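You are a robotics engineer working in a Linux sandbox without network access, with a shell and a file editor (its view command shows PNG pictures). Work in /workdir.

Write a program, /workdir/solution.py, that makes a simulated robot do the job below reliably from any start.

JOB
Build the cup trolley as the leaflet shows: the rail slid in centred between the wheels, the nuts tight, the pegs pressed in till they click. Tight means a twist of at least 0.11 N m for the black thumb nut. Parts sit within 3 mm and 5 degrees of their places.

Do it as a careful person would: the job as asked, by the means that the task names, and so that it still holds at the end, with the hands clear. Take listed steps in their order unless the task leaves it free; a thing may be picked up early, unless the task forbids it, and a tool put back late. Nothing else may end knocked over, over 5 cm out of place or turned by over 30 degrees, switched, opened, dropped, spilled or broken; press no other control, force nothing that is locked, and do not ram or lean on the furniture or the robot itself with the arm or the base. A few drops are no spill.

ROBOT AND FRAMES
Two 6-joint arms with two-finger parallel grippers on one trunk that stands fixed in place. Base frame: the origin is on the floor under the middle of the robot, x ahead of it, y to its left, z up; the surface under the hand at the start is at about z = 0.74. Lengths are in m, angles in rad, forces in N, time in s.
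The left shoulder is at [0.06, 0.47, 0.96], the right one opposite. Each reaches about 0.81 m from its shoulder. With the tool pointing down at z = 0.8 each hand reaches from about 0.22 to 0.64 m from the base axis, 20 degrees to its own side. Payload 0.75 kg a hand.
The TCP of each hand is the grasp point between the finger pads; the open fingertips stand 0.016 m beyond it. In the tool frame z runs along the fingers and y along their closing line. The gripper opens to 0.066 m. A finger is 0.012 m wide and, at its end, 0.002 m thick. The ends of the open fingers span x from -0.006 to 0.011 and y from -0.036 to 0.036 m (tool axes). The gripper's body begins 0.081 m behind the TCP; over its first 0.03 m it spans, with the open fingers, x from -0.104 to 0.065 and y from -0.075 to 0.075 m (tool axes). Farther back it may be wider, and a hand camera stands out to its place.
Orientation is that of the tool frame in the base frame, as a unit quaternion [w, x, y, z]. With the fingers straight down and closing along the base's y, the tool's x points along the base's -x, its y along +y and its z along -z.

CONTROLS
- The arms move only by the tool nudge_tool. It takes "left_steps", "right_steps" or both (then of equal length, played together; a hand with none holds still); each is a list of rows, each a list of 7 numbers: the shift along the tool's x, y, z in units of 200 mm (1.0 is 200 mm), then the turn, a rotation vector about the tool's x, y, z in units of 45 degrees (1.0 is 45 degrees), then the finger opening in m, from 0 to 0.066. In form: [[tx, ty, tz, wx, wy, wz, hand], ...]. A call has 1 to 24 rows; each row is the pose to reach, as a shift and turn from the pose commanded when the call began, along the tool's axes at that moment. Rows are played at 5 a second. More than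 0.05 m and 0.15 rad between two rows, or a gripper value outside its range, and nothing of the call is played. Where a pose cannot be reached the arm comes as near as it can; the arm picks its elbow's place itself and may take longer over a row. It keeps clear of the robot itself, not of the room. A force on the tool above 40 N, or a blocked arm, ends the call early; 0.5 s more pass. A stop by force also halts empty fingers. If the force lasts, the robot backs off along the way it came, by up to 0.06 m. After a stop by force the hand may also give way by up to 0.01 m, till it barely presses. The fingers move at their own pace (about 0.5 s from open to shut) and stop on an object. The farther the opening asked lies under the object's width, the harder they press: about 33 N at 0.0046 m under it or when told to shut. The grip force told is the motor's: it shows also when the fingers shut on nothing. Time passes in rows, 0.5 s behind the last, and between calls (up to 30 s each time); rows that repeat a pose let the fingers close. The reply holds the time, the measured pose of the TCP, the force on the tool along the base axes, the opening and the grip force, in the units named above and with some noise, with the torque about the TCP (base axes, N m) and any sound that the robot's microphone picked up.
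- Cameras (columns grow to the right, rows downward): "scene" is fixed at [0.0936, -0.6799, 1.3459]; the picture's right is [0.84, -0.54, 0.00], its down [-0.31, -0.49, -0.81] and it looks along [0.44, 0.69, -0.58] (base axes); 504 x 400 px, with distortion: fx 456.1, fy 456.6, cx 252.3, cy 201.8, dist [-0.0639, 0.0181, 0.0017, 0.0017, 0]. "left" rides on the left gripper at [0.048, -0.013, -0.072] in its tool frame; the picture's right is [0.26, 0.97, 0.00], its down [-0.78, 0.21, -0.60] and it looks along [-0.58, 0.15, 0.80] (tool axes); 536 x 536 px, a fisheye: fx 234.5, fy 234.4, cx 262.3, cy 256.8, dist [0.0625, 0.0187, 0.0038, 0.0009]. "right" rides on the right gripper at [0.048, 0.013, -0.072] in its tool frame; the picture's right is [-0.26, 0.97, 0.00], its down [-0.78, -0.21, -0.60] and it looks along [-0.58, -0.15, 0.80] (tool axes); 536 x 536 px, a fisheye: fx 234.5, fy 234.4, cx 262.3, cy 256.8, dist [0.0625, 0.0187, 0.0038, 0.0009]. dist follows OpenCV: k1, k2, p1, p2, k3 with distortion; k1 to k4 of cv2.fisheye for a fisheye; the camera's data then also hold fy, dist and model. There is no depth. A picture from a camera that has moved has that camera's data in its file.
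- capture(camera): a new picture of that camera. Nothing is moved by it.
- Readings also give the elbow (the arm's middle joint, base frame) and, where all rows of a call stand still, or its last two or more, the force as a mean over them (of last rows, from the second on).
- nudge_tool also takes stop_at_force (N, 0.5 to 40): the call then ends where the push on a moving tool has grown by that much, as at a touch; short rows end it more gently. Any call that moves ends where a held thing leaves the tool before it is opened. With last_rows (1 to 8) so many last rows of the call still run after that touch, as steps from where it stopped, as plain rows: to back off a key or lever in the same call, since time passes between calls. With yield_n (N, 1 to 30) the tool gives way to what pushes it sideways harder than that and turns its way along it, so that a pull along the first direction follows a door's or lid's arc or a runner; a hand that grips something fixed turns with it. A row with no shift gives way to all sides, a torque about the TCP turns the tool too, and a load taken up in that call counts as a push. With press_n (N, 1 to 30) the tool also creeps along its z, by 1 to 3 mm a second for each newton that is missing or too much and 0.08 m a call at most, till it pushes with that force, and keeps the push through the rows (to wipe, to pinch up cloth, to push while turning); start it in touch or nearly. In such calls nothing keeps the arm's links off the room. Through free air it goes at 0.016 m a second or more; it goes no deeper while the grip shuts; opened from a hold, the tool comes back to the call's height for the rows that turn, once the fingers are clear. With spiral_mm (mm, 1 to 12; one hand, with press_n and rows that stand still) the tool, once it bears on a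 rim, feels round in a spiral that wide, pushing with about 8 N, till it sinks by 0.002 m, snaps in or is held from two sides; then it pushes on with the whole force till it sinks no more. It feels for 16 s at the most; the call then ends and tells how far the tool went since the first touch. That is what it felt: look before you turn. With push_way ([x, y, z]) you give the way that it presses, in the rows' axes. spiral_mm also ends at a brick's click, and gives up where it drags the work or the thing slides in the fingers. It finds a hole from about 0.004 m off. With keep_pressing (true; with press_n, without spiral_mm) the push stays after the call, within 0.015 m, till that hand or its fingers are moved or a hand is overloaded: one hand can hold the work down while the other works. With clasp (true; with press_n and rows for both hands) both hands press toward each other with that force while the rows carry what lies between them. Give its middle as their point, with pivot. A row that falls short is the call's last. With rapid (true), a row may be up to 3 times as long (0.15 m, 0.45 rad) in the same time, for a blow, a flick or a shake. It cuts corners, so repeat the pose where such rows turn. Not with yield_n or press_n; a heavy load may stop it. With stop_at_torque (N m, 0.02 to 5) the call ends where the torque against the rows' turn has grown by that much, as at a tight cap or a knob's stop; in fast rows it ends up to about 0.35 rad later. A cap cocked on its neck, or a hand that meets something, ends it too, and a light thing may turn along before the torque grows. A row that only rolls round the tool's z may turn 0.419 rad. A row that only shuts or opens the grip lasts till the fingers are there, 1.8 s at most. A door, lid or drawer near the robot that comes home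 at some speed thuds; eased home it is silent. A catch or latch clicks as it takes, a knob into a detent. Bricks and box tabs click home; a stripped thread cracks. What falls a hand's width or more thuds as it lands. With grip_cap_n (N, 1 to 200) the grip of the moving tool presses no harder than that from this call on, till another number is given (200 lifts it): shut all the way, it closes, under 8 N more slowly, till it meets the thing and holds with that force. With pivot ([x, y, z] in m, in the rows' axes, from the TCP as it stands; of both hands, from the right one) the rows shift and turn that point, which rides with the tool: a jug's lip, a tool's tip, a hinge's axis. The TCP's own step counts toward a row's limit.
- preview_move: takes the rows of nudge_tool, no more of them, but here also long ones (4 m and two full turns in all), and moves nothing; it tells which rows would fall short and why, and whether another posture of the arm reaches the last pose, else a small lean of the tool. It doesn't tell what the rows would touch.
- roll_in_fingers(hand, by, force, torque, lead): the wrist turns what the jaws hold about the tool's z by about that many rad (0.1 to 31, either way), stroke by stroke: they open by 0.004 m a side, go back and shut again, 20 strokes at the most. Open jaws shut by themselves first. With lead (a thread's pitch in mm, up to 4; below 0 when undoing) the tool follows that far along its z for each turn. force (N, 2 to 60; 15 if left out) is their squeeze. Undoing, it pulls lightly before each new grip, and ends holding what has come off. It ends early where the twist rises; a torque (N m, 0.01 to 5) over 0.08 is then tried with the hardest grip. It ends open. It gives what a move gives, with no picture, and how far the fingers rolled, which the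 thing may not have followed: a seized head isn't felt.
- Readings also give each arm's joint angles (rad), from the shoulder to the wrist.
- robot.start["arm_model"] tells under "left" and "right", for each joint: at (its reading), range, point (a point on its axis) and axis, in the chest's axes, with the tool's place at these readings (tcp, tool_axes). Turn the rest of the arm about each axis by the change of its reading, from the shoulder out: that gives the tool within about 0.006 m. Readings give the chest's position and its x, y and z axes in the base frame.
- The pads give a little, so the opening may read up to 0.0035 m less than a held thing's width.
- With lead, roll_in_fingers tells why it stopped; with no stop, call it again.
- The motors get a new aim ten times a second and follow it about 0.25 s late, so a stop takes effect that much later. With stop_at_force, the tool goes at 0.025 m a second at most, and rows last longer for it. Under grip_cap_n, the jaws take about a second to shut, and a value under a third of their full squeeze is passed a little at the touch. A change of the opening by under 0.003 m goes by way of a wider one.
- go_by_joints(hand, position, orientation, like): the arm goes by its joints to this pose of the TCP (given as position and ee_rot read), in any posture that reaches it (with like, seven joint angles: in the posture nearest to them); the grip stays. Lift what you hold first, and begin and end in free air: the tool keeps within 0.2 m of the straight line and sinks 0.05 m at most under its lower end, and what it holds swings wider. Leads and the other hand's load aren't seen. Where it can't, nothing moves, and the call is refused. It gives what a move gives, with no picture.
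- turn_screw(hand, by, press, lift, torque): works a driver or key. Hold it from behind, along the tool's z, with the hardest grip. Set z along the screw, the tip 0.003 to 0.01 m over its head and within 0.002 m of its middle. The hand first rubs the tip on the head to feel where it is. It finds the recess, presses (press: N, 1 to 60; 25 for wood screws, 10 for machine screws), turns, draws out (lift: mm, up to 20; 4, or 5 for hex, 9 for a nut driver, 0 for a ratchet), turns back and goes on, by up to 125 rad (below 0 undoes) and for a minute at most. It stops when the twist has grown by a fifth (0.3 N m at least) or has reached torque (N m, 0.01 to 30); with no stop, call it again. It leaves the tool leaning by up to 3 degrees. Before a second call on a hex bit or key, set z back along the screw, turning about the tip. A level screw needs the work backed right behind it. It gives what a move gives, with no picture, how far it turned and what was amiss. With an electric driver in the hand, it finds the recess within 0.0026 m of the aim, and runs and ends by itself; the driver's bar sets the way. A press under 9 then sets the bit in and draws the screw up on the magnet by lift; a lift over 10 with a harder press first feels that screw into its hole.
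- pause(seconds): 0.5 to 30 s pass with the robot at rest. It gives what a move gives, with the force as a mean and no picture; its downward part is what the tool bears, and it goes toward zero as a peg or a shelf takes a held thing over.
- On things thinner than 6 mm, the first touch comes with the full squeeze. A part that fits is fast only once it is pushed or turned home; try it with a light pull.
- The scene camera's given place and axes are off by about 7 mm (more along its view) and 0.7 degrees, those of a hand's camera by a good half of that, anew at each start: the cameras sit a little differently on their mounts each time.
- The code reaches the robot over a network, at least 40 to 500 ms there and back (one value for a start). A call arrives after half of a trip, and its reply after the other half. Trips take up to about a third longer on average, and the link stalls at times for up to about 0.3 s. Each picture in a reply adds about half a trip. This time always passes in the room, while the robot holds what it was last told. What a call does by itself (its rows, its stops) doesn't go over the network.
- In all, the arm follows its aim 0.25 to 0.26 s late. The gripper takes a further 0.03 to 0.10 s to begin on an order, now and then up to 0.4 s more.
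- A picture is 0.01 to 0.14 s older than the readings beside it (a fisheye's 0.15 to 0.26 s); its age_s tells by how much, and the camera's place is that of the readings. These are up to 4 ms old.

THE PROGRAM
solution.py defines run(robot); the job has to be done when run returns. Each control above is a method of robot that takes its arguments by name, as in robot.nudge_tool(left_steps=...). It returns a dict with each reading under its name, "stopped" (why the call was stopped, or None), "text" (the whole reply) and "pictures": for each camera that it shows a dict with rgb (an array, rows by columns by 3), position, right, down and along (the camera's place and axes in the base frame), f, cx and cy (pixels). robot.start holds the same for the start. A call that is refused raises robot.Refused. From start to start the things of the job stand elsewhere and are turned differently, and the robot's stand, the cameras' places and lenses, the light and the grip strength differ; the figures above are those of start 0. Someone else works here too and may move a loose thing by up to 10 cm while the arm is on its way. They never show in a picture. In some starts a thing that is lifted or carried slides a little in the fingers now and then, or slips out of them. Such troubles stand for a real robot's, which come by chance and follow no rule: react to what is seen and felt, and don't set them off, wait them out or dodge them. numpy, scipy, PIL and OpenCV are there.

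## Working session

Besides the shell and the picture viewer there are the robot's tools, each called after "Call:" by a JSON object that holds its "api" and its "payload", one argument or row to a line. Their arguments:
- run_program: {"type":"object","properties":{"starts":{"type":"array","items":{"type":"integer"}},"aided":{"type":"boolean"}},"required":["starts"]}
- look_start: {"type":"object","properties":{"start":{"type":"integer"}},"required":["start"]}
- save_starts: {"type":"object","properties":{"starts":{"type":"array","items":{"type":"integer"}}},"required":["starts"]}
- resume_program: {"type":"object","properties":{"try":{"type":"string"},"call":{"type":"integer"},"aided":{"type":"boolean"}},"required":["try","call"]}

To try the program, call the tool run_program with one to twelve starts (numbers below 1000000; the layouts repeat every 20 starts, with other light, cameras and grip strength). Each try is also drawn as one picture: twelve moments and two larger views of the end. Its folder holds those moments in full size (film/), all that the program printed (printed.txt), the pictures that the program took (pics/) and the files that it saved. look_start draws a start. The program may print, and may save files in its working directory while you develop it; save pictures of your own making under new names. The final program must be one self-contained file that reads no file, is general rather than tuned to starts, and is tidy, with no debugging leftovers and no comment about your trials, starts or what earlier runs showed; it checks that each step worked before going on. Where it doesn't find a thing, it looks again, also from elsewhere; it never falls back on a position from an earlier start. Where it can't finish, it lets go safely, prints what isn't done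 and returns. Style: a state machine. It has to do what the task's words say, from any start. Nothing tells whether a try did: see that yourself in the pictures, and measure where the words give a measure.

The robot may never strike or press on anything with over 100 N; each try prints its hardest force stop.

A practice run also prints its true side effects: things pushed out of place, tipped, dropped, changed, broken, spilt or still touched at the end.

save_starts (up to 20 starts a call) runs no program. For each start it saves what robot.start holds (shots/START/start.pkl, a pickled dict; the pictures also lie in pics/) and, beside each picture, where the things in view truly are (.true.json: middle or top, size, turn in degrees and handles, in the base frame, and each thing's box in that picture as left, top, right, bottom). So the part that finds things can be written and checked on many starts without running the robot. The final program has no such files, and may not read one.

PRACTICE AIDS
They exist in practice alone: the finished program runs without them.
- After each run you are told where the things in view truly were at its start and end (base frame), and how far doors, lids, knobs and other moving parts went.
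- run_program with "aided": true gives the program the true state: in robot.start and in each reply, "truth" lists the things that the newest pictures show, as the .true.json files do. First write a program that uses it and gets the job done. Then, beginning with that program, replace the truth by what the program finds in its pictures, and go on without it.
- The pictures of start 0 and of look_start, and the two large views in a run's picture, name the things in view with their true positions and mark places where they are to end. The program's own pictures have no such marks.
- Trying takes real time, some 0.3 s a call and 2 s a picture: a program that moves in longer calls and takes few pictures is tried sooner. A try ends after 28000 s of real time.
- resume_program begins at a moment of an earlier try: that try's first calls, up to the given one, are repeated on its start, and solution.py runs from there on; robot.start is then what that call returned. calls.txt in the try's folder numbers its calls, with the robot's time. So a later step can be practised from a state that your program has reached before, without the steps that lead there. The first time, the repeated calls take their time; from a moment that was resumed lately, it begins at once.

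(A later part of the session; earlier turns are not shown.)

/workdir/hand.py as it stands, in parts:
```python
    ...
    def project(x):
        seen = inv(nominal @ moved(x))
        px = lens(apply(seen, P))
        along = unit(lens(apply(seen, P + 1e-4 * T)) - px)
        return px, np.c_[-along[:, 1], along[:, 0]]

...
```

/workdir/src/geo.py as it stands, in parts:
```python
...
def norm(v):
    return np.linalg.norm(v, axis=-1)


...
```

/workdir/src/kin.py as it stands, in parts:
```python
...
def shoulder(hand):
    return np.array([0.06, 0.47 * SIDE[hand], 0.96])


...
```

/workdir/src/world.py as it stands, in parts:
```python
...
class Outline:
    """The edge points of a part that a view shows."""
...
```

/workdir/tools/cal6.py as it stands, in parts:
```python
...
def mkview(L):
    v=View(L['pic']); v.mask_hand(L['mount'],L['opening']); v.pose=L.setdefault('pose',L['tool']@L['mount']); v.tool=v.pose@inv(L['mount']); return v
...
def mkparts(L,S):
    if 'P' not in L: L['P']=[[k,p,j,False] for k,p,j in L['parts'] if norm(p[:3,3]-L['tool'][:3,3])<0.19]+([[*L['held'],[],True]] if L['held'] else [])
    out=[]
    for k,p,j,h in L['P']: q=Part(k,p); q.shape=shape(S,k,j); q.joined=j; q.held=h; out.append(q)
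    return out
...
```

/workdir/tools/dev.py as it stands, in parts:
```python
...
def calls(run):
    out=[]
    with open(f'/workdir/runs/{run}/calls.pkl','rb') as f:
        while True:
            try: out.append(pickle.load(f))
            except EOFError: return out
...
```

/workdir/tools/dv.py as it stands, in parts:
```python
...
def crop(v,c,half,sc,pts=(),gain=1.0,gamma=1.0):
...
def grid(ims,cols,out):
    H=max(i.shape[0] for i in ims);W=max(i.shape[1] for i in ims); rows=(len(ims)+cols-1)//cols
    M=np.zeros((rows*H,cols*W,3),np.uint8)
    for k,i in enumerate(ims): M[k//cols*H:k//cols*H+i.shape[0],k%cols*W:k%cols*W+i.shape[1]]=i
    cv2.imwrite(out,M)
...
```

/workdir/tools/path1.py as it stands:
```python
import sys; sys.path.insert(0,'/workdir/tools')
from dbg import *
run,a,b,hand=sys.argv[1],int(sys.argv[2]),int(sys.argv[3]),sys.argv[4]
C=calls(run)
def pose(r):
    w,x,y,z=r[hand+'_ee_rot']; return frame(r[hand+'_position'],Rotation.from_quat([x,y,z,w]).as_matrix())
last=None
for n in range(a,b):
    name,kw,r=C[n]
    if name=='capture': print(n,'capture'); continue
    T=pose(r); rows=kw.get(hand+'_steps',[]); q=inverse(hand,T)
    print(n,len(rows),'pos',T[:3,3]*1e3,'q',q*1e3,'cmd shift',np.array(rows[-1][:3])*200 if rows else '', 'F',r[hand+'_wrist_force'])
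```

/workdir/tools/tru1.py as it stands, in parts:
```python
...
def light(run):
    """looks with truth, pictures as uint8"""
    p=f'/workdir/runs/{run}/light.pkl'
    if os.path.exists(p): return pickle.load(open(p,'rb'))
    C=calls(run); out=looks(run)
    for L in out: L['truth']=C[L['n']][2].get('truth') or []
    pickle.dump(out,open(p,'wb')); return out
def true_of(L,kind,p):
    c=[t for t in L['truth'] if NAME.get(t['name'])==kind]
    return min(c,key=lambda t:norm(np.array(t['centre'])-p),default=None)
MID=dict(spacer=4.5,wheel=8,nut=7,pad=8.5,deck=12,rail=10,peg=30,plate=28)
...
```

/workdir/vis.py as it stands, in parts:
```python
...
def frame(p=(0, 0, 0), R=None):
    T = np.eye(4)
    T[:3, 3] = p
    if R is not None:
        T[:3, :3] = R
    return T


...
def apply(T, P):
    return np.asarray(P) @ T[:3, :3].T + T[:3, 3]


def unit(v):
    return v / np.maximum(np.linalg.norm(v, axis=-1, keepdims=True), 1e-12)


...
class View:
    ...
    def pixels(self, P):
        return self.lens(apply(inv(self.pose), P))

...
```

```bash
cd /workdir; cat > tools/tru2.py <<'E'
import sys; sys.path.insert(0,'/workdir/tools')
from tru1 import *
kind=sys.argv[1]; rows=[]
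for run in sys.argv[2:]:
    LL=light(run)
    for A,B,C in zip(LL,LL[1:],LL[2:]):
        if C['held'] and not B['held'] and C['held'][0]==kind and B['opening']<A['opening']-0.003:
            T=B['tool']; cand=[p for k,p,j in B['parts'] if k==kind]; p=min(cand,key=lambda p:norm(p[:3,3]-T[:3,3])); pa=min([p for k,p,j in A['parts'] if k==kind],key=lambda q:norm(q[:3,3]-p[:3,3]))
            ta,tb=true_of(A,kind,p[:3,3]),true_of(B,kind,p[:3,3])
            g=inv(C['tool'])@C['held'][1]; mid=(0,0,MID[kind]*MM)
            d=(np.array(tb['centre'])-ta['centre'])*1e3 if ta and tb else np.full(3,np.nan)
            print(run[-2:],B['n'],B['hand'][0],'tilt %2.0f'%(np.arccos(-T[2,2])/DEG),'before in tool',apply(inv(T)@pa,mid)/MM,'closed',apply(inv(T)@p,mid)/MM,'held',apply(g,mid)/MM,'true move',d,tb and tb['tilt'])
E
python tools/tru2.py spacer 025_start{40,41,43,44,26,27,28,29}; python tools/path1.py 025_start28 94 100 right
```

```text
40 61 l tilt 11 before in tool [ 5.6 -0.1 14.6] closed [ 5.5  0.1 14.7] held [ 5.9 -0.1 14. ] true move [0. 0. 1.] 0
40 91 r tilt 25 before in tool [ 5.3  1.1 14.8] closed [ 3.2 -0.7 15.8] held [ 4.1 -0.2 13.5] true move [ 0. -2.  2.] 0
40 130 r tilt  1 before in tool [ 5.6  0.8 13.3] closed [ 3.6 -0.3 13.3] held [ 4.3 -0.2 12. ] true move [ 2. -1.  2.] 1
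40 155 r tilt 10 before in tool [ 4.7 -0.1 15.1] closed [ 4.8 -0.  15.1] held [ 4.8 -0.2 15.2] true move [0. 1. 0.] 0
41 74 r tilt 10 before in tool [ 6.  -0.7 14.2] closed [ 4.6 -0.4 14.5] held [ 5.1 -0.2 13.7] true move [0. 0. 1.] 0
41 100 r tilt 18 before in tool [ 6.2 -1.1 15.6] closed [ 4.  -0.1 16.3] held [ 4.8 -0.2 14.7] true move [0. 1. 3.] 0
41 127 r tilt  0 before in tool [ 5.4 -0.2 12.9] closed [ 5.5 -0.3 12.9] held [ 6.2 -0.2 11.1] true move [-1.  0.  1.] 0
41 151 r tilt 18 before in tool [ 3.9 -0.1 13.3] closed [ 2.7 -0.2 13.7] held [ 3.6 -0.3 12.5] true move [1. 0. 1.] 0
43 48 l tilt  0 before in tool [ 3.8 -0.4 11.9] closed [ 3.1  0.2 11.9] held [ 3.6 -0.2 10.4] true move [1. 0. 2.] 0
43 96 l tilt  0 before in tool [ 5.3 -1.6 14. ] closed [ 3.7  0.5 14. ] held [ 4.5  0.1 13.3] true move [2. 0. 2.] 0
43 127 r tilt 18 before in tool [ 6.  -1.5 13.1] closed [ 4.9 -0.6 13.5] held [ 6.  -0.2 11. ] true move [-1.  1.  2.] 0
43 158 r tilt 18 before in tool [ 4.9 -1.2 16.3] closed [ 4.9 -2.7 16.3] held [ 6.  -0.2 12.9] true move [-1.  1.  2.] 0
44 47 r tilt  0 before in tool [ 5.7  0.4 13.6] closed [ 4.7 -0.3 13.6] held [ 5.4 -0.1 12.3] true move [1. 0. 2.] 0
44 70 r tilt  0 before in tool [ 3.2  0.1 13.7] closed [ 3.1 -0.4 13.7] held [ 3.7 -0.2 12.5] true move [ 0. -1.  2.] 0
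44 95 r tilt 10 before in tool [ 4.2 -0.  12.5] closed [ 3.5 -0.4 12.6] held [ 4.1 -0.  11.3] true move [ 0. -1.  2.] 0
44 125 r tilt 31 before in tool [ 4.8  1.2 15. ] closed [ 3.3 -0.2 15.8] held [ 5.8 -0.1 15.6] true move [-1. -2.  2.] 14
26 95 r tilt  0 before in tool [ 4.  -0.1 13.8] closed [ 3.  -0.4 13.9] held [ 4.1 -0.3 12. ] true move [0. 0. 1.] 0
26 129 r tilt  0 before in tool [ 5.6 -0.3 12.4] closed [ 4.6 -0.4 12.5] held [ 5.3 -0.1 11.2] true move [0. 0. 2.] 0
26 155 r tilt  1 before in tool [ 4.7 -0.7 15.4] closed [ 4.  -0.4 15.4] held [ 4.9 -0.3 13.7] true move [-1.  1.  2.] 0
26 183 r tilt  0 before in tool [ 3.7 -1.4 12.3] closed [ 2.8 -0.4 12.3] held [ 3.4 -0.2 10.8] true move [0. 0. 2.] 1
27 84 l tilt  0 before in tool [ 5.   1.2 14.1] closed [ 4.4  0.4 14.1] held [ 5.4 -0.1 11.9] true move [-1. -1.  2.] 0
27 117 r tilt 19 before in tool [ 6.7  0.1 12.2] closed [ 3.5 -0.6 13.3] held [ 4.8 -0.3 11.3] true move [1. 0. 2.] 1
27 151 r tilt  0 before in tool [ 2.5  0.5 13.8] closed [ 1.7 -0.8 13.8] held [ 3.4 -0.3 11. ] true move [2. 1. 1.] 0
27 180 r tilt 31 before in tool [ 4.5  0.2 14. ] closed [ 1.8 -0.8 15.6] held [ 3.2 -0.2 13.2] true move [1. 0. 2.] 1
28 72 r tilt  0 before in tool [ 4.  -0.4 13.5] closed [ 2.2 -0.3 13.5] held [ 3.3 -0.2 12. ] true move [0. 1. 2.] 0
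28 98 r tilt  0 before in tool [ 4.5  0.8 16.9] closed [ 5.6  2.1 16.9] held [-1.3 -0.9 23.4] true move [ 0. -1.  2.] 0
28 199 l tilt 10 before in tool [ 3.9  0.1 13.7] closed [ 2.4  0.3 13.9] held [ 2.8  0.1 12.8] true move [0. 0. 1.] 0
28 225 r tilt 19 before in tool [ 5.9 -0.2 16. ] closed [ 6.   1.5 15.9] held [ 5.9 -0.  14.4] true move [0. 0. 1.] 0
29 48 l tilt 18 before in tool [ 4.  -0.1 14.9] closed [ 3.3  0.2 15.1] held [ 3.7  0.  14.9] true move [0. 0. 1.] 0
29 70 r tilt 18 before in tool [ 5.1 -0.6 13.3] closed [ 3.8 -0.2 13.8] held [ 4.2 -0.3 13. ] true move [0. 0. 2.] 0
29 94 r tilt  0 before in tool [ 6.9  0.4 14.7] closed [ 6.  -0.4 14.7] held [ 6.5 -0.2 13.5] true move [ 1. -1.  2.] 0
29 207 r tilt  0 before in tool [ 3.9 -0.7 11.2] closed [ 3.9 -2.4 11.2] held [ 3.4 -2.6 12.2] true move [0. 1. 2.] 1
94 17 pos [ 578.3 -283.9  793.5] q [ 360.3  916.2 1002.9  -45.2 1250.9   94.1] cmd shift [  91.1 -357.7   26.1] F [5.2, 1.9, -0.1]
95 capture
96 8 pos [ 578.1 -282.7  760.1] q [ 359.7  971.4 1012.3  -38.1 1184.3   85.3] cmd shift [-0.8  2.8 36.7] F [-9.6, -3.7, -0.4]
97 2 pos [ 578.3 -282.4  760.5] q [ 360.1  971.9 1009.8  -38.  1186.3   85.6] cmd shift [0. 0. 0.] F [-0.1, 0.5, 0.6]
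98 capture
99 7 pos [ 578.1 -282.5  789.9] q [ 360.7  921.8 1004.4  -39.2 1242.3   86.9] cmd shift [ -0.6  -1.8 -33.2] F [1.0, 1.2, -0.1]
```

```bash
cd /workdir; cat > tools/zm.py <<'E'
import sys; sys.path.insert(0,'/workdir/tools')
from tru1 import *
# zm.py out cols half scale mode run:n,n,...
out,cols,half,sc,mode=sys.argv[1],int(sys.argv[2]),int(sys.argv[3]),float(sys.argv[4]),sys.argv[5]; ims=[]
for a in sys.argv[6:]:
    run,ns=a.split(':'); LL={L['n']:L for L in light(run)}
    for n in ns.split(','):
        L=LL[int(n)]; v=mkview(L); parts=mkparts(L,SHAPES); held=[p for p in parts if p.held]
        c=v.pixels(apply(held[0].pose,(0,0,MID[held[0].kind]*MM))) if held else v.pixels(apply(v.tool,(0.003,0,0.02)))
        pts=[np.vstack([np.zeros((0,2))]+[Outline(v,p,parts).project()[0] for p in parts if p.held==h and len(Outline(v,p,parts).P)]) for h in (False,True)]
        for m in mode:
            im=crop(v,c,half,sc,pts if m=='o' else (),gamma=0.7); cv2.putText(im,f'{run[-2:]}:{n}',(4,16),0,0.5,(0,255,255),1); ims.append(im)
grid(ims,cols,out)
E
python tools/zm.py v/a.png 4 62 3.6 ro 025_start41:929,942,956,1006
```

```text
(no output)
```

View /workdir/v/a.png

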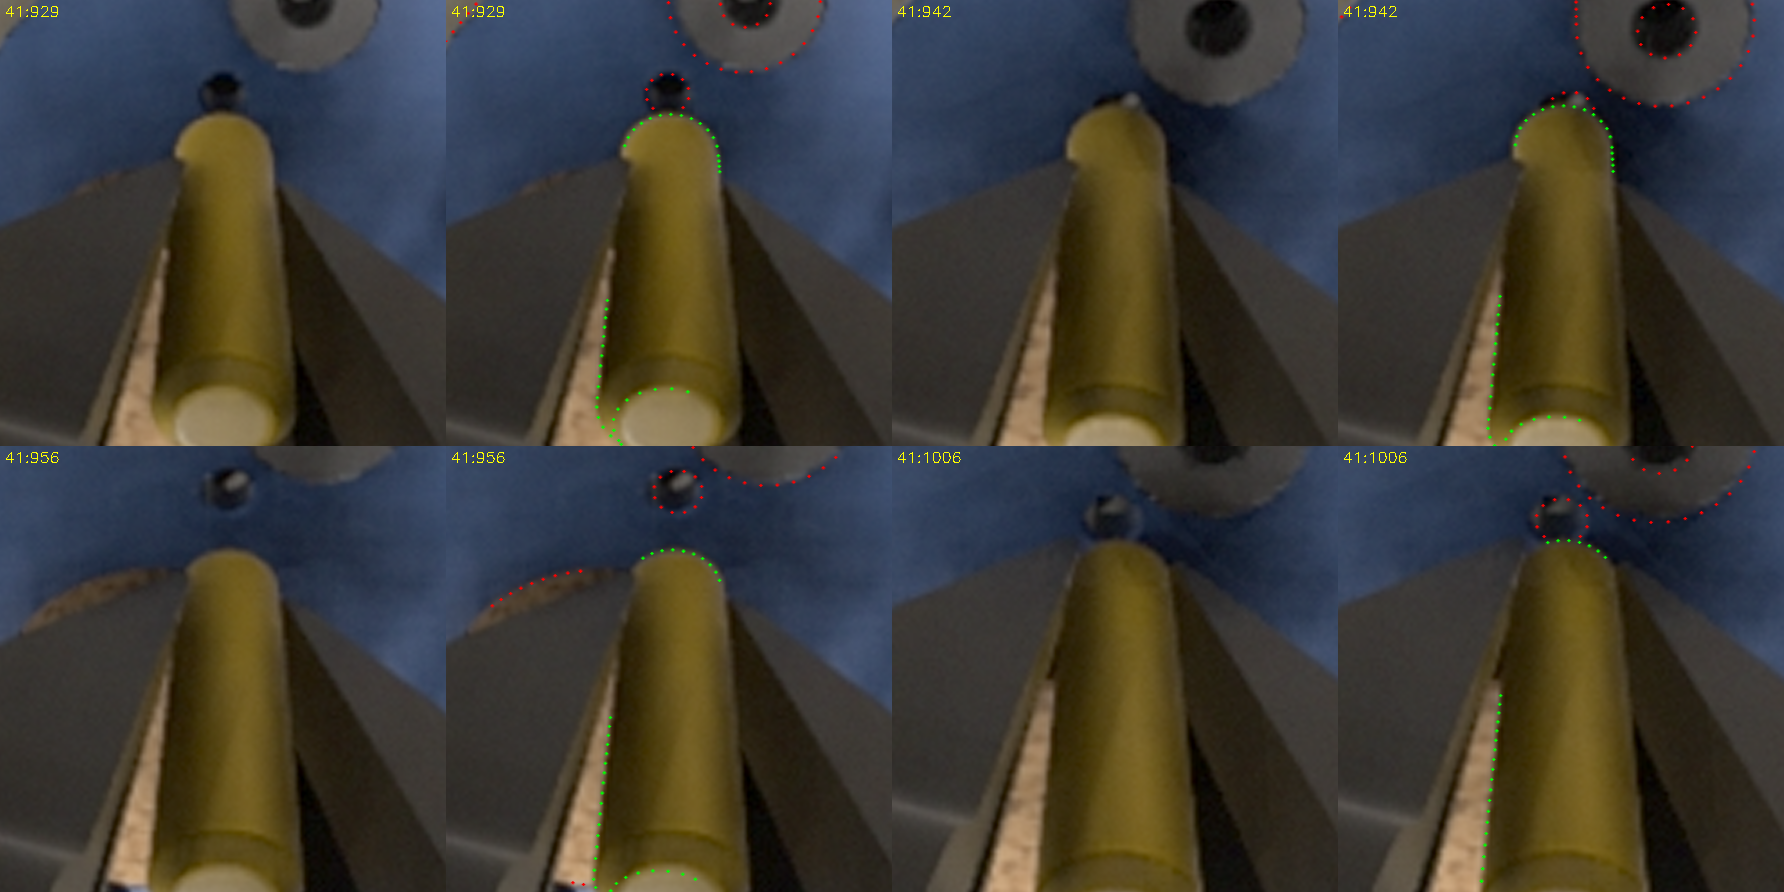

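```bash
cd /workdir; python - <<'E'
import sys; sys.path.insert(0,'/workdir/tools')
from tru1 import *
LL=light('025_start41'); seen=set()
for L in LL:
    for t in L['truth']:
        if t['name'] not in seen: seen.add(t['name']); print(t)
for L in LL:
    if L['n'] in (923,926,929,932,937,942,956,961,964,975,996,1006,1016,1019):
        t=true_of(L,'peg',L['tool'][:3,3]); g=inv(L['tool'])@L['held'][1] if L['held'] else None
        print(L['n'],t and (t['centre'],t['tilt'],t['yaw'],t['foot_top_z']),'tool tilt',np.round(np.arcsin(L['tool'][2,0])/DEG,1),np.round(np.arcsin(L['tool'][2,1])/DEG,1),'true in tool',t and apply(inv(L['tool']),t['centre'])/MM, 'est',g is not None and (apply(g,(0,0,0.0355))/MM,np.round(np.arcsin(g[0,2])/DEG,1)))
E
```

```text
{'name': 'black axle plate', 'centre': [0.55, -0.051, 0.768], 'size': [0.15, 0.084, 0.056], 'yaw': 23.0, 'tilt': 0, 'foot_top_z': [0.74, 0.796]}
{'name': 'aluminium spacer', 'centre': [0.593, -0.157, 0.744], 'size': [0.017, 0.017, 0.009], 'yaw': 112.0, 'tilt': 0, 'foot_top_z': [0.74, 0.749]}
{'name': 'white rail wheel', 'centre': [0.515, -0.209, 0.748], 'size': [0.036, 0.036, 0.016], 'yaw': -87.0, 'tilt': 0, 'foot_top_z': [0.74, 0.756]}
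{'name': 'slotted aluminium rail', 'centre': [0.378, -0.294, 0.75], 'size': [0.22, 0.02, 0.02], 'yaw': -122.0, 'tilt': 0, 'foot_top_z': [0.74, 0.76]}
{'name': 'blue trolley deck', 'centre': [0.56, 0.205, 0.752], 'size': [0.15, 0.102, 0.024], 'yaw': -101.0, 'tilt': 0, 'foot_top_z': [0.74, 0.764]}
{'name': 'cork cup pad', 'centre': [0.398, 0.036, 0.748], 'size': [0.056, 0.056, 0.017], 'yaw': -115.0, 'tilt': 0, 'foot_top_z': [0.74, 0.757]}
{'name': 'black thumb nut', 'centre': [0.442, 0.206, 0.747], 'size': [0.02, 0.02, 0.014], 'yaw': -103.0, 'tilt': 0, 'foot_top_z': [0.74, 0.754]}
{'name': 'yellow cup peg', 'centre': [0.375, 0.237, 0.774], 'size': [0.012, 0.012, 0.055], 'yaw': -89.0, 'tilt': 0, 'foot_top_z': [0.747, 0.802]}
923 None tool tilt -0.2 0.0 true in tool None est False
926 None tool tilt -0.2 -0.1 true in tool None est False
929 ([0.321, 0.068, 0.835], 0, -126.0, [0.807, 0.862]) tool tilt -0.6 -0.1 true in tool [ 7.  -1.5  6.8] est (array([4.6, 0.1, 5.7]), np.float64(-3.3))
932 ([0.322, 0.065, 0.821], 3, -125.0, [0.793, 0.849]) tool tilt -3.0 0.5 true in tool [ 3.9 -2.4  7.6] est (array([4.8, 0. , 5.3]), np.float64(-3.0))
937 ([0.323, 0.065, 0.821], 0, -123.0, [0.793, 0.848]) tool tilt -3.2 0.6 true in tool [ 3.7 -2.6  7.6] est (array([4.5, 0.1, 5.4]), np.float64(-5.9))
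942 ([0.322, 0.066, 0.818], 0, -122.0, [0.791, 0.846]) tool tilt -5.7 0.9 true in tool [ 3.4 -2.2  8.4] est (array([4.6, 0.1, 5.2]), np.float64(-8.5))
956 ([0.323, 0.066, 0.828], 8, -115.0, [0.8, 0.856]) tool tilt -8.7 1.4 true in tool [ 3.8 -2.4  1.5] est (array([1.1, 0.4, 3.9]), np.float64(-8.5))
961 ([0.321, 0.07, 0.824], 8, -115.0, [0.795, 0.852]) tool tilt -8.4 0.8 true in tool [ 3.7 -2.   1.2] est (array([2.1, 0.3, 2.7]), np.float64(-7.1))
964 ([0.322, 0.069, 0.823], 6, -115.0, [0.794, 0.851]) tool tilt -7.1 0.7 true in tool [ 4.  -2.4  1.1] est (array([2.6, 0.3, 1.9]), np.float64(-6.4))
975 ([0.323, 0.066, 0.824], 3, -114.0, [0.796, 0.852]) tool tilt -6.6 0.5 true in tool [ 3.1 -2.4  1.2] est (array([ 3.2,  0.1, -0.1]), np.float64(-8.8))
996 ([0.323, 0.067, 0.826], 8, -113.0, [0.797, 0.854]) tool tilt -7.8 0.6 true in tool [ 3.4 -1.4 -4.8] est (array([ 0.8,  0.5, -2.4]), np.float64(-8.5))
1006 ([0.322, 0.069, 0.823], 8, -113.0, [0.795, 0.851]) tool tilt -7.6 0.8 true in tool [ 2.9 -2.1 -4.7] est (array([ 2. ,  0.3, -3.9]), np.float64(-6.8))
1016 ([0.321, 0.069, 0.811], 6, -112.0, [0.782, 0.839]) tool tilt -6.4 0.6 true in tool [ 3.2 -2.4 -5.3] est (array([ 2. ,  0.3, -4.5]), np.float64(-6.0))
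1019 ([0.321, 0.069, 0.811], 6, -112.0, [0.782, 0.839]) tool tilt -6.6 0.7 true in tool [ 7.8 -2.8 35.1] est False
```

```bash
cd /workdir; for s in 40 41 27 44 43; do echo "--- $s"; awk '/take rail/,/== .* deck/' runs/025_start$s/log.txt | grep -v "^  T" | sed 's/deck\[.*//; s/ plate 0/ 0/; s/T plate/p/; s/  */ /g' | cut -c1-150 | head -21; done
```

```text
--- 40
 take rail [ 335.9 -230.4] right cost 0.5 tilt 0 head 62
 L296 r rail 0.94 [0.5 1.4 0.1]
 L299 r rail 0.79 [1.5 0.7 1.2]
 L302 r 0.76 [0.2 0.7 0.1] held 0.91 [-0.5 0.4 -2.2 -0. -0.5 0.4] w19.5 p[343,48,28]y-88t0 rail[349,-148,43]y-88t0 
 L307 r 0.73 [-1.4 -3.8 0.2] held 0.87 [-0.2 0.2 -1. -0. -0.4 -0.1] w19.5 p[343,48,28]y-88t0 rail[353,-147,29]y-88t1 
 L311 r 0.78 [ 1. 2.7 -0.2] held 0.85 [-0. -0. -0. 0. -0. 0.] w19.5 p[343,48,28]y-88t0 rail[351,-151,30]y-88t1 
 L317 r 0.74 [-1.2 -2.3 0.3] held 0.87 [-0.1 0. -0.1 -0. 0.2 0. ] w19.5 p[343,48,28]y-88t0 rail[351,-133,26]y-88t1 
 L322 r 0.70 [ 0.7 12.2 1.6] held 0.84 [ 0.6 -0.6 1. 0. -1. 0.1] w19.5 p[343,61,28]y-86t0 rail[350,-112,27]y-89t1 
 pair [ 0.7 12.2] [ -4.2 -18.3 -1. 9.4 1.6 -36.8]
 L324 r 0.72 [0.1 1.9 0.1] held 0.83 [ 0.1 -0.1 0.3 0. -0.2 -0. ] w19.5 p[343,61,28]y-86t0 rail[357,-122,32]y-87t1 
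 L327 r 0.72 [-0.2 -1.1 -0. ] held 0.87 [ 0. -0. 0. 0. -0.1 0. ] w19.5 p[343,61,28]y-86t0 rail[356,-119,31]y-86t2 
 L333 r 0.71 [ 0.1 -0.2 -0.1] held 0.78 [ 0. 0.1 -0.2 0. -0.3 -0.1] w19.5 p[343,61,28]y-86t0 rail[353,-93,32]y-86t2 
 pair [ 0.1 -0.2] [-0.5 -0. 3.1 6.1 1.3 2.3]
 L335 r 0.79 [ 0.4 2.3 -0.2] held 0.88 [ 0.1 -0.2 0.9 0. 0.6 0.1] w19.5 p[343,61,28]y-86t0 rail[348,-10,30]y-87t2 
 L338 r 0.74 [ 3.7 13.2 1. ] held 0.88 [ 0.2 0.2 0.3 0. 0.2 -0.2] w19.5 p[346,78,28]y-87t0 rail[350,17,29]y-87t2 
 pair [ 3.7 13.2] [ -1.3 -16.7 0.5 -12.5 -7.4 -17.3]
 L340 r 0.74 [-0.7 1.9 -0.8] held 0.88 [ 0.1 -0.1 0.3 0. 0. 0. ] w19.5 p[346,78,28]y-87t0 rail[351,6,29]y-85t2 
 L345 r 0.80 [0.4 1.8 0.2] held 0.86 [-0.1 0. 0.6 -0. 1.1 0. ] w19.5 p[346,78,28]y-87t0 rail[350,9,31]y-87t4 
 L351 r 0.72 [ 2.9 12.5 -0. ] held 0.86 [ 0.2 0.2 1.4 0. 1.9 -0.1] w19.5 p[349,96,28]y-87t0 rail[354,34,29]y-86t4 
 pair [ 2.9 12.5] [ 1.4 -15.3 1.4 -41.4 -6.3 -0.3]
 L353 r 0.73 [0.4 1.3 0.1] held 0.87 [ 0.1 -0.1 0.5 0. 0.4 0. ] w19.5 p[350,96,28]y-86t0 rail[355,23,29]y-86t1 
--- 41
 take rail [ 380.7 -293.3] right cost 0.2 tilt 0 head 30
 L302 r rail 0.95 [ 1.2 1.6 -0. ]
 L306 r rail 0.80 [ 0.2 -0.7 0.3]
 L309 r 0.65 [-0.9 -0.3 0.1] held 0.76 [ 0.8 0.1 0. -0. -1.6 -0.1] w19.2 p[349,25,28]y88t0 rail[342,-172,44]y-93t0 
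 L313 r 0.70 [ 0. -0.4 0. ] held 0.82 [ 0.2 -0.5 1.3 0. 0.8 0.3] w19.2 p[349,25,28]y88t0 rail[342,-169,32]y-93t2 
 L317 r 0.70 [ 0.2 1.4 -0.1] held 0.76 [-0. -0. 0. 0. 0. 0.] w19.2 p[349,25,28]y88t0 rail[341,-154,33]y-92t1 
 L321 r 0.74 [ 0.2 -0.5 -0.1] held 0.76 [-0.1 0.1 -0.1 -0. 0.1 -0.1] w19.2 p[349,25,28]y88t0 rail[343,-125,31]y-92t1 
 pair [ 0.2 -0.5] [1.1 1.9 0.8 1. 3.3 3. ]
 L323 r 0.75 [ 0.3 -0.2 0.4] held 0.77 [-0.2 0.6 -1.3 -0. -0.6 -0.4] w19.2 p[349,25,28]y88t0 rail[347,-42,30]y-92t1 
 L327 r 0.78 [-0.2 0.4 -0.4] held 0.74 [-0.1 0. -0.8 -0. -0.6 -0. ] w19.2 p[349,25,28]y88t0 rail[348,-15,31]y-92t1 
 pair [-0.2 0.4] [ 0.6 0.1 2.4 11.7 0.9 4.5]
== 329 centre_rail t 653
 L331 r 0.75 [ 0.2 -0.5 0.1]
 rail 0.86 -39.4
 L339 r 0.76 [ 0.1 0.3 -0.1]
 rail 0.81 0.2
== 339 deck t 670
--- 27
 take rail [ 395. -192.9] right cost 0.7 tilt 0 head 60
 L57 r rail 0.66 [ 1.5 -1. -0.3]
 L61 r rail 0.71 [-0.3 1.1 0.8]
 L67 r rail 0.86 [ 0.8 -0.5 -0.1]
== 67 clear t 147
== 67 set_plate t 147
 take plate [476.8 54.9] left cost 2.5 tilt 0 head 36
 L71 l 0.88 [-0. -0.5 -0.1]
 L74 l 0.89 [-0. -0. -0.1]
 L78 l 0.81 [-0.8 0.4 -0.3]
== 78 clear t 171
== 78 set_plate t 171
== 78 spacers t 171
 take spacer [446.3 258.8] left cost 2.6 tilt 0 head 359
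 L81 l spacer 0.88 [-0.1 0.2 -0. ]
 L84 l spacer 0.67 [ 0.1 -1. -0. ]
 L87 l 0.92 [0.6 0.3 0.1] held 0.79 [ 1. -0.5 -2.2 -0. 0. -0. ] w15.7
 L92 l 0.92 [ 0. -0.2 0.1] held 0.83 [ 0.3 -0.1 -0.7 -0. 0. -0. ] w15.7
 L98 l 0.93 [-0.1 -0.3 0. ] held 0.74 [-0.2 0. 0.3 -0. 0. 0. ] w15.7
 L102 l 0.93 [ 0. 0. -0.] held 0.80 [-0.8 0. 1.2 0. 0. -0. ] w15.7
 sunk 4.0 [-0.1 0.4]
--- 44
 take rail [ 340.4 -285.6] right cost 0.3 tilt 0 head 28
 L251 r rail 0.87 [-1. -4. 0.]
 L254 r rail 0.83 [ 0.6 -0.8 0.7]
 L257 r 0.66 [-0. -0.3 -0.1] held 0.86 [-0.4 0.4 -0.6 -0. 0.2 0.3] w19.5 p[339,-71,28]y-93t0 rail[329,-268,42]y-93t0 
 L259 r 0.69 [0.2 0.2 0. ] held 0.84 [-0.2 0.3 -1.2 -0. -0.6 -0.2] w19.5 p[339,-71,28]y-93t0 rail[330,-268,31]y-92t0 
 L261 r 0.70 [-0. -0.7 -0. ] held 0.81 [ 0.1 0. -0. -0. -0.1 -0. ] w19.5 p[339,-71,28]y-93t0 rail[332,-252,28]y-93t1 
 L264 r 0.73 [ 0.2 0.2 -0.1] held 0.82 [ 0.1 -0.3 0.8 -0. 0.3 0.1] w19.5 p[339,-71,28]y-93t0 rail[333,-225,29]y-92t1 
 pair [0.2 0.2] [ 1. -0.8 0.6 -5.5 1.3 3.3]
 L266 r 0.72 [-0.1 0.6 0. ] held 0.80 [-0.3 0.3 -1.3 -0. -0.7 -0.2] w19.5 p[339,-71,28]y-93t0 rail[336,-141,29]y-93t0 
 L272 r 0.80 [ 0. 0.1 -0. ] held 0.69 [-0.1 -0.1 -0.5 0. -0.6 0.1] w19.4 p[339,-71,28]y-93t0 rail[337,-113,28]y-93t0 
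 pair [0. 0.1] [-0.1 -0.6 0.7 7.7 2.6 0.7]
== 274 centre_rail t 470
 L276 r 0.70 [-0. -0.6 0. ]
 rail 0.76 -41.6
 L282 r 0.69 [0.4 0.5 0.2]
 rail 0.80 -2.7
 L290 r 0.70 [0.2 0.2 0.2]
 rail 0.79 -1.5
 L297 r 0.71 [ 0. -0. -0.1]
 rail 0.77 -1.2
== 297 deck t 504
--- 43
 take rail [ 393.5 -151.7] right cost 0.9 tilt 10 head 43
 L344 r rail 0.94 [ 0. -0.9 0.1]
 L347 r rail 0.76 [-0.5 0.7 -0.4]
 L350 r 0.69 [0.9 0.8 0.1] held 0.90 [ 0.1 0.3 0.3 -0. -0.4 -0. ] w19.4 p[438,107,28]y-111t0 rail[365,-75,44]y-111t0 
 L352 r 0.66 [ 0.1 0.1 -0. ] held 0.81 [-0.3 0.2 -1. -0. -0.9 -0.2] w19.4 p[438,107,28]y-111t0 rail[367,-76,29]y-111t0 
 L355 r 0.71 [-0.2 -0.2 -0.1] held 0.79 [-0.2 0.2 -0.7 -0. -0.4 -0.1] w19.4 p[438,107,28]y-111t0 rail[373,-61,29]y-111t1 
 L359 r 0.74 [-0.8 -0.4 0.1] held 0.78 [-0.2 0. -0.5 -0. -0.3 0. ] w19.4 p[438,107,28]y-111t0 rail[383,-35,30]y-111t1 
 pair [-0.8 -0.4] [ 0.1 0.2 3.2 5.3 -3.3 4.1]
 L361 r 0.73 [ 0. -0.4 0. ] held 0.85 [ 0.2 -0.1 0.7 -0. 0.5 0.1] w19.4 p[438,107,28]y-111t0 rail[414,44,29]y-111t1 
 L367 r 0.56 [10.1 14.2 3.2] held 0.82 [-0.5 0.2 -1.4 -0. 0.3 -0.1] w19.4 p[446,124,28]y-111t0 rail[424,67,28]y-111t1 
 pair [10.1 14.2] [-13.7 -13.1 2.1 -14.6 2.9 -54.3]
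 L369 r 0.56 [2.2 2.5 0.7] held 0.82 [-0. 0. -0.1 0. 0. -0. ] w19.4 p[446,124,28]y-111t0 rail[422,59,29]y-108t0 
 L374 r 0.65 [-0.5 -1.4 0.3] held 0.83 [ 0. -0. 0.1 -0. 0.1 -0. ] w19.4 p[450,122,28]y-107t0 rail[431,60,32]y-108t0 
 L376 r 0.75 [ 0. 0.1 -0.1] held 0.83 [-0.1 0. -0.2 -0. -0.2 -0. ] w19.4 p[450,122,28]y-107t0 rail[430,57,30]y-107t0 
 L382 r 0.72 [-0.7 -0.6 -0.3] held 0.78 [-0.5 -0.1 -1.7 -0. -2.4 0.1] w19.4 p[450,122,28]y-107t0 rail[433,71,28]y-108t1 
 pair [-0.7 -0.6] [ -4.2 -10.4 2.5 -1.7 16.1 -1.9]
 L384 r 0.76 [0.4 0.3 0.2] held 0.83 [-0.2 0.1 -0.8 -0. -1. -0.1] w19.4 p[450,122,28]y-107t0 rail[430,57,29]y-107t1 
 L390 r 0.69 [ 1.1 3.6 -1. ] held 0.85 [ 0.9 -1.3 -1.6 0. -7.3 0. ] w19.4 p[451,126,28]y-109t0 rail[423,47,29]y-109t3 
 pair [1.1 3.6] [-14.9 -40.6 0.3 25.3 21.3 -5.9]
 L392 r 0.70 [-1.7 1. -1.8] held 0.44 [-2.4 -0.9 3.6 -0. 3.2 1.1] w19.5 p[449,126,28]y-110t0 rail[407,20,28]y-112t4 
 lost track [ -5.7 -55.8 145.4 -2.2 1.7 4.7]
```

```bash
cd /workdir; for s in 40 27 44; do echo "--- $s"; awk '/== .* nuts/,/== .* pad/' runs/025_start$s/log.txt | grep  "^   nut\|take\|STOP" | sed 's/\[[^]]*\] *\(\[[0-9.]*\]\)/\1/; s/   nut //; s/turned/t/; s/  */ /g' | awk '/take/{printf "\n%s %s: ",$2,$(NF-6); next} {c++; printf "%s | ", $0}' | sed 's/0\.[0-9]* \[[^]]* \([-0-9.]*\) *\] *\[[0-9.]*\] [-0-9.]* t [0-9.]* | /\1,/g' | cut -c1-420; done
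```

```text
--- 40

nut left: 5.5,4.6,3.9,3.2,1.9,0.86 [0.2 0.1 1. ] [1.5] 0.01 0.03 0.02 0.04 -0.01 -0.02 0.05 0.02 0.01 0.08 0.07 0.26 t 38.5 | 0.73 [ 0.4 0.4 -0.2] [-0.4 -0.7 -1.8] 0.24 t 38.8 | 0.75 [ 0.4 0.3 -0.1] [-0.1 0.7 -0.6] 0.31 t 39.1 | 
nut left: 5.1,4.2,3.5,2.4,0.73 [0.5 0.4 1.6] [4.8] 0.03 0.04 -0.07 0.02 t 33.1 | 0.71 [0.4 0.4 0.5] [-0.6 -0.2 -2. ] -0.00 0.02 0.01 0.01 0.03 0.04 0.05 -0.00 0.01 0.04 0.02 0.07 0.03 0.14 t 38.0 | 0.65 [ 0.4 0.4 -0.2] [-0.5 -0.8 -1.3] 0.30 t 38.3 | 0.72 [ 0.3 0.3 -0.2] [-0.4 -0.8 -1. ] 0.27 t 38.7 | 
nut left: 4.7,4.3,3.2,2.6,0.88 [ 0.1 -0.2 1.6] [5.2] 0.02 -0.01 0.05 t 33.1 | 0.87 [ 0.1 -0.2 0.5] [-0.6 0.3 -2.4] -0.03 0.06 -0.03 0.04 0.03 -0.02 -0.00 -0.00 0.00 -0.01 -0.01 -0.00 0.01 0.05 0.21 t 38.4 | 0.90 [-0. -0.1 -0.2] [-0.2 -0. -2.3] 0.13 t 38.7 | 0.88 [ 0.1 -0.1 -0.1] [ 0.1 0.4 -1.2] 0.18 t 39.0 | 
nut left: 5.5,,4.1,3.4,2.7,0.97 [-0.3 -0.3 1.7] [2.9] -0.04 0.06 0.00 0.01 0.11 0.08 0.01 -0.04 0.02 t 38.7 | 0.94 [-0.2 -0.2 1. ] [ 0.4 -0.1 -2. ] 0.15 t 39.1 | 0.92 [-0.3 -0.3 0.7] [-0. -1.1 -0.4] 0.29 t 39.4 | 0.89 [-0.3 -0.4 0.8] [ 0. -0.3 0.2] 0.26 t 39.7 | 
--- 27

nut left: 5.2,4.4,3.5,2.7,1.7,0.95 [-0.1 0.1 1. ] [1.1] -0.05 0.01 -0.01 -0.04 0.02 0.04 -0.01 -0.01 -0.01 -0.04 0.01 0.06 0.19 t 38.4 | 0.90 [0.1 0.1 0.1] [-0.3 0.6 -2.3] 0.23 t 38.7 | 0.88 [0.1 0.1 0. ] [ 0.5 -0.3 -0.8] 0.16 t 39.1 | 
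nut left: 4.8,4.8,4.7,3.4,2.5,0.92 [0.4 0.3 0.5] [ 0.1 -0.8 -3.4] -0.00 -0.01 0.07 0.01 0.05 0.03 0.05 0.05 0.04 -0.02 0.00 -0.03 0.05 0.06 0.18 t 38.4 | 0.91 [-0. 0.3 0.8] [ 0.7 -0.2 0.2] 0.21 t 38.7 | 0.91 [0.1 0.3 0.7] [-0. 1.4 0.7] 0.10 0.05 0.05 t 39.7 | 0.91 [0.2 0.2 0.1] [ 1.4 2.1 -2.2] 0.33 t 40.1 | 
nut left: 5.1,4.3,3.7,2.7,1.9,0.97 [ 0. -0.3 1.2] [2.7] 0.01 0.06 0.04 0.03 -0.01 -0.04 0.07 0.12 t 38.2 | 0.91 [-0. -0.2 0.3] [-0.3 0.9 -1.3] 0.20 t 38.6 | 0.93 [-0.1 -0.2 0.3] [-0.4 3. 0.4] 0.24 t 38.9 | 
nut left: 
nut right: 5.5,4.7,3.9,2.7,0.76 [0. 0.1 1.5] [4.6] 0.06 0.09 0.12 0.10 t 33.1 | 0.84 [0. 0.1 0.9] [-0.1 -0.5 -1.4] -0.02 0.02 0.01 -0.01 0.12 0.01 0.10 0.08 0.10 0.02 0.07 0.05 0.05 0.05 0.19 t 38.4 | 0.78 [0.1 0.2 0.2] [ 0.3 -1. -1.5] 0.29 t 38.7 | 0.77 [0.1 0.2 0. ] [-0.6 -0.2 0.4] 0.19 t 39.0 | 
--- 44

nut left: 5.2,4.4,3.6,2.7,,0.91 [0.4 0.2 1.3] [2.9] 0.05 0.05 -0.01 0.03 0.06 0.09 0.10 0.36 t 38.4 | 0.85 [0.7 0.4 0.3] [ 0.5 1. -1.7] 0.26 t 38.8 | 0.87 [0.7 0.2 0.2] [ 0.6 1.6 -1.4] 0.19 t 39.1 | 
nut left: 5.1,4.4,3.6,,,0.91 [0.2 0.2 1. ] [1.1] 0.04 0.07 0.05 0.05 0.03 0.04 0.01 -0.02 0.05 0.02 0.03 0.03 0.15 t 38.4 | 0.90 [0.2 0.2 0.2] [-1.3 0.1 -2. ] 0.30 t 38.7 | 0.88 [0.3 0.1 0.3] [-0.1 0.2 -0.1] 0.32 t 39.0 | 
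nut right: 
nut right: 5.2,4.2,3.5,2.7,1.7,0.88 [-0. 0.3 1. ] [1.1] -0.00 0.01 0.03 0.02 0.03 0.07 -0.06 0.04 0.05 0.08 0.06 0.10 0.20 t 38.4 | 0.89 [0.1 0.2 0.1] [-0.7 -0.3 -2.4] 0.34 t 38.7 | 0.87 [ 0.2 0.2 -0. ] [-1.6 0. -0.2] 0.28 t 39.1 | 
nut left: 
nut right: 5.2,4.5,3.9,3.2,2.3,0.82 [-0.1 -0. 1.5] [2.8] 0.04 0.03 -0.00 0.00 0.04 0.02 0.11 0.21 t 38.4 | 0.83 [-0.1 -0. 0.5] [-0.2 -0.9 -1.3] 0.29 t 38.7 | 0.79 [0.3 0. 0.4] [-1.7 -0.2 -0.3] 0.27 t 39.1 | 
```

```bash
cd /workdir; sed -i 's/peg=30/peg=34.5/' tools/tru1.py; cat > tools/tru2.py <<'E'
import sys; sys.path.insert(0,'/workdir/tools')
from tru1 import *
R={}
for run in sys.argv[1:]:
    LL=light(run)
    for A,B,C in zip(LL,LL[1:],LL[2:]):
        if C['held'] and not B['held'] and B['opening']<A['opening']-0.003:
            kind=C['held'][0]
            T=B['tool']; cand=[p for k,p,j in B['parts'] if k==kind]; p=min(cand,key=lambda p:norm(p[:3,3]-T[:3,3])); pa=min([p for k,p,j in A['parts'] if k==kind],key=lambda q:norm(q[:3,3]-p[:3,3]))
            ta,tb,tc=true_of(A,kind,p[:3,3]),true_of(B,kind,p[:3,3]),true_of(C,kind,C['held'][1][:3,3])
            g=inv(C['tool'])@C['held'][1]; mid=(0,0,MID[kind]*MM)
            d=(np.array(tb['centre'])-ta['centre'])*1e3 if ta and tb else np.full(3,np.nan)
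            f=(np.array(tb['foot_top_z'])-ta['foot_top_z']).mean()*1e3 if ta and tb else np.nan
            a,b,c=apply(inv(T)@pa,mid)/MM,apply(inv(T)@p,mid)/MM,apply(g,mid)/MM
            R.setdefault(kind,[]).append(np.r_[a,b-a,c-a,d[2],f,tb['tilt'] if tb else np.nan,tc['tilt'] if tc else np.nan])
for k,v in R.items():
    v=np.array(v); print(k,len(v),'\n  before/closed-before/held-before/true dz,foot dz,tilt closed, held\n ',np.nanmedian(v,0),'\n ',np.nanstd(v,0),'\n  mean dz',np.nanmean(v[:,9:],0))
E
python tools/tru2.py 025_start{40,41,43,44,26,27,28,29} 2>&1 | grep -v "before/\|Warn\|return\|var ="
```

```text
spacer 32 
  [ 4.8 -0.1 13.8 -0.9 -0.1  0.  -0.3 -0.  -1.2  2.   1.   0.   0. ] 
  [1.  0.7 1.3 0.9 1.  0.4 1.2 0.8 1.6 0.6 0.5 2.4 0.8] 
  mean dz [1.7 1.2 0.6 0.6]
wheel 24 
  [ 4.5 -0.2 11.6 -0.4 -0.   0.  -0.2  0.1 -0.2  0.   0.5  1.   1. ] 
  [1.  0.7 1.  0.6 0.8 0.1 0.6 0.7 1.  0.3 0.2 0.5 0.4] 
  mean dz [0.1 0.3 0.7 0.8]
rail 5 
  [-37.1   0.8  10.3  -0.3  -0.9   0.   -0.5  -0.6  -0.6   0.    0.    0.    0. ] 
  [1.1 0.9 2.2 0.5 0.8 0.  1.  0.8 0.9 0.  0.2 0.4 0. ] 
  mean dz [0.  0.1 0.2 0. ]
deck 4 
  [ 5.1  0.2 16.8 -0.  -0.   0.   0.2 -0.2 -0.1  0.   0.   0.   1. ] 
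  [0.8 0.3 0.5 0.4 0.2 0.1 0.3 0.2 0.1 0.  0.  0.  0.4] 
  mean dz [0.  0.  0.  0.8]
nut 16 
  [ 0.9  0.2 12.9 -0.6 -0.1  0.  -0.3 -0.2 -0.5  1.   1.   0.   0. ] 
  [1.  0.4 1.6 0.9 0.4 0.  0.7 0.4 0.5 1.  1.  1.4 1.3] 
  mean dz [0.8 0.8 0.6 0.6]
pad 4 
  [ 4.6  0.4 10.3 -0.1 -0.4 -0.  -0.  -0.4 -0.1  1.   0.8  0.   0.5] 
  [0.7 0.4 0.6 0.4 0.4 0.  0.4 0.5 0.1 0.  0.3 0.  0.5] 
  mean dz [1.  0.8 0.  0.5]
peg 12 
  [ 3.9  0.   6.4 -0.1  0.1  0.   1.3 -0.  -0.3  nan  nan  nan  0. ] 
  [0.9 0.6 1.1 0.9 0.7 0.1 0.8 0.6 0.7 nan nan nan 0. ] 
  mean dz [nan nan nan  0.]
```

```bash
cd /workdir; cat > tools/tru3.py <<'E'
import sys; sys.path.insert(0,'/workdir/tools')
from tru1 import *
for run in sys.argv[1:]:
    LL=light(run); C=calls(run); s=''
    for A,B in zip(LL,LL[1:]):
        if A['held'] and B['held'] and A['held'][0] in('spacer','wheel'):
            za,zb=[(L['held'][1][2,3]-TABLE)/MM for L in (A,B)]
            if za>57 and zb<56:
                hand=A['hand']; pl=[p for k,p,j in A['parts'] if k=='plate'][0]; st=apply(pl,STUDS); st=st[norm(st-A['held'][1][:3,3]).argmin()]
                def pose(r):
                    w,x,y,z=r[hand+'_ee_rot']; return frame(r[hand+'_position'],Rotation.from_quat([x,y,z,w]).as_matrix())
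                # reading just before the descent and after it
                p0=C[A['n']-1][2]; p1=C[B['n']-2][2] if C[B['n']-2][0]!='capture' else p0; p2=C[B['n']-1][2]
                h=unit((st-shoulder(hand))*(1,1,0)); M=np.array([h,np.cross(UP,h),UP]); o=A['held'][1][:3,3]-st
                e1=M@(o+pose(p1)[:3,3]-pose(p0)[:3,3])/MM; e2=M@(o+pose(p2)[:3,3]-pose(p0)[:3,3])/MM
                t=true_of(B,A['held'][0],B['held'][1][:3,3])
                print(run[-2:],B['n'],A['held'][0][0],hand[0],'r',int(1e3*norm((st-shoulder(hand))[:2])),'tilt %2.0f'%(np.arccos(-A['tool'][2,2])/DEG),e1,e2,t['tilt'])
E
python tools/tru3.py 025_start{40,41,43,44,26,27,29} | sed 's/  */ /g' | paste - - | column -t -s$'\t'
```

```text
bash: column: command not found
```

```bash
cd /workdir; python tools/tru3.py 025_start{40,41,43,44,26,27,29} | sed 's/  */ /g' | paste - - 
```

```text
40 75 s l r 447 tilt 10 [ 0.2 -0.4 62.4] [ 0.5 -0.1 44.2] 1	40 110 s r r 653 tilt 25 [ 0.2 -1.2 61.8] [ 4.8 -1.1 53.5] 12
40 140 s r r 530 tilt 1 [ 1.1 -0.5 61. ] [ 1.7 -0.7 44.3] 0	40 169 s r r 559 tilt 10 [ 0.7 -0.2 61.2] [ 2. -1. 41.5] 0
40 196 w r r 628 tilt 18 [ 1.9 -1.3 62.2] [ 0.8 -1.6 45. ] 1	40 224 w r r 653 tilt 25 [ 0.7 -0.4 60.6] [ 0.3 -1.9 45.3] 1
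40 258 w r r 530 tilt 10 [-0. -0.4 61.3] [ 2.7 -0.6 42.4] 0	40 286 w r r 559 tilt 31 [ 0.2 -0.5 61.1] [-0.1 -2.1 43.8] 1
41 85 s r r 604 tilt 10 [ 0.9 -0.1 61.6] [-0.5 -0.5 39. ] 0	41 111 s r r 627 tilt 19 [ 0.8 -0.8 59.5] [ 1.8 -0.3 43. ] 1
41 136 s r r 507 tilt 1 [ 1.5 -0.4 60.8] [ 1.3 -0.4 44.2] 6	41 165 s r r 535 tilt 18 [ 1.5 0.1 61.4] [ 1.6 0.6 43.1] 0
41 193 w r r 609 tilt 10 [ 1.7 0.2 62.3] [ 0.4 -0.4 40.5] 0	41 225 w r r 633 tilt 18 [ 0.6 -0.8 61.5] [ 2.2 -0.5 44.5] 1
41 259 w r r 510 tilt 1 [ 1.2 -0.6 59.1] [ 2. 0.4 43.8] 6	41 288 w r r 538 tilt 1 [ 1.2 -0.4 61.7] [ 1. -0.1 42.4] 0
43 62 s l r 482 tilt 1 [ 1.7 0.7 62. ] [ 1.1 -0.1 44.9] 0	43 107 s l r 535 tilt 0 [ 1.1 0.1 61.6] [ 3. 0.6 50.5] 7
43 141 s r r 632 tilt 19 [ 0.9 0.8 62.2] [-0.3 -1.4 40.8] 1	43 172 s r r 643 tilt 22 [ 0. 0.9 59.7] [-0. 0.3 42.8] 3
43 207 w l r 486 tilt 10 [ 0.7 -0.4 61.7] [ 1.8 0.6 44.9] 1	43 250 w l r 536 tilt 11 [-0.3 -1.2 59.4] [ 2.3 0.5 45.1] 1
43 291 w r r 634 tilt 18 [ 0.4 0.3 61.6] [ 1.4 1. 42.4] 7	43 332 w r r 642 tilt 25 [ 1. 1.1 61.8] [ 0.6 0.8 43.8] 1
44 56 s r r 528 tilt 0 [ 0.7 -0.6 60.8] [ 0.7 -0.5 44. ] 0	44 81 s r r 553 tilt 0 [ 0.5 -0.4 61.9] [ 0.8 -0.1 41.1] 0
44 108 s r r 431 tilt 10 [ 0.4 -0.7 60.6] [ 0.8 -0.6 42.1] 0	44 140 s r r 460 tilt 31 [ 0.5 -0.9 61.6] [-0.7 -0.5 42.9] 3
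44 165 w r r 525 tilt 0 [ 0.9 -0.3 61.3] [ 2. -0.5 43.3] 0	44 187 w r r 552 tilt 0 [-0. -1. 61.2] [ 0.5 -0.5 42.5] 1
44 213 w r r 430 tilt 10 [ 0.4 -0.2 61.2] [-0.3 -0.8 42.2] 0	44 235 w r r 461 tilt 18 [ 0.8 -0.8 61.3] [-0.2 -1.5 42.7] 1
26 109 s r r 500 tilt 1 [ 1.5 -0.5 61. ] [ 1.8 -0.2 41.4] 7	26 143 s r r 547 tilt 1 [ 1.5 0.8 60. ] [ 0.5 0.3 43. ] 0
26 169 s r r 452 tilt 1 [ 1.2 0.1 61.5] [ 1.7 0.1 41.4] 1	26 196 s r r 500 tilt 0 [ 0.8 -0.1 61.3] [-0.6 -0.1 42.9] 1
26 221 w r r 504 tilt 0 [ 0.9 0. 61.1] [ 0.8 0.5 43.9] 0	26 244 w r r 548 tilt 0 [ 0.6 0.7 62.1] [ 1.8 -0. 44.4] 2
26 282 w r r 452 tilt 0 [ 2.1 0.3 61.3] [ 0.1 0.6 40.4] 0	26 306 w r r 501 tilt 18 [ 0.3 0.8 61.1] [ 0.1 -0. 41.4] 1
27 98 s l r 486 tilt 0 [-0.5 -0.4 60. ] [ 2.1 -0.6 44.4] 1	27 135 s r r 640 tilt 19 [ 0.6 -0.6 60. ] [ 1.7 0.4 44.1] 1
27 163 s r r 523 tilt 1 [ 0.5 -0.7 60.5] [ 1.1 -0.5 44. ] 1	27 194 s r r 535 tilt 31 [ 0.3 -0.8 60.9] [ 0.3 0.2 42.7] 1
27 221 w r r 633 tilt 18 [ 0.9 -0.2 63.6] [-0.5 -0.1 40.4] 1	27 247 w r r 641 tilt 25 [ 1. -1.1 63.6] [-0.1 0.2 43.3] 0
27 274 w r r 520 tilt 10 [ 0.3 -0.5 60.3] [ 0.9 0.2 41.8] 1	27 297 w r r 532 tilt 10 [ 0.1 -0.3 60.4] [ 0.3 0.5 42.2] 1
29 57 s l r 513 tilt 18 [ 0.2 0.3 61.5] [ 0.5 0.1 42.5] 0	29 79 s r r 646 tilt 18 [ 1.5 -0.2 59.7] [ 0.6 -0.4 39.3] 1
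29 113 s r r 530 tilt 0 [ 2.3 -0.3 60. ] [ 7.6 -0.2 54.6] 14	29 216 s r r 529 tilt 1 [ 2.1 -0.1 59.9] [ 4.9 -1.3 55.2] 53
```

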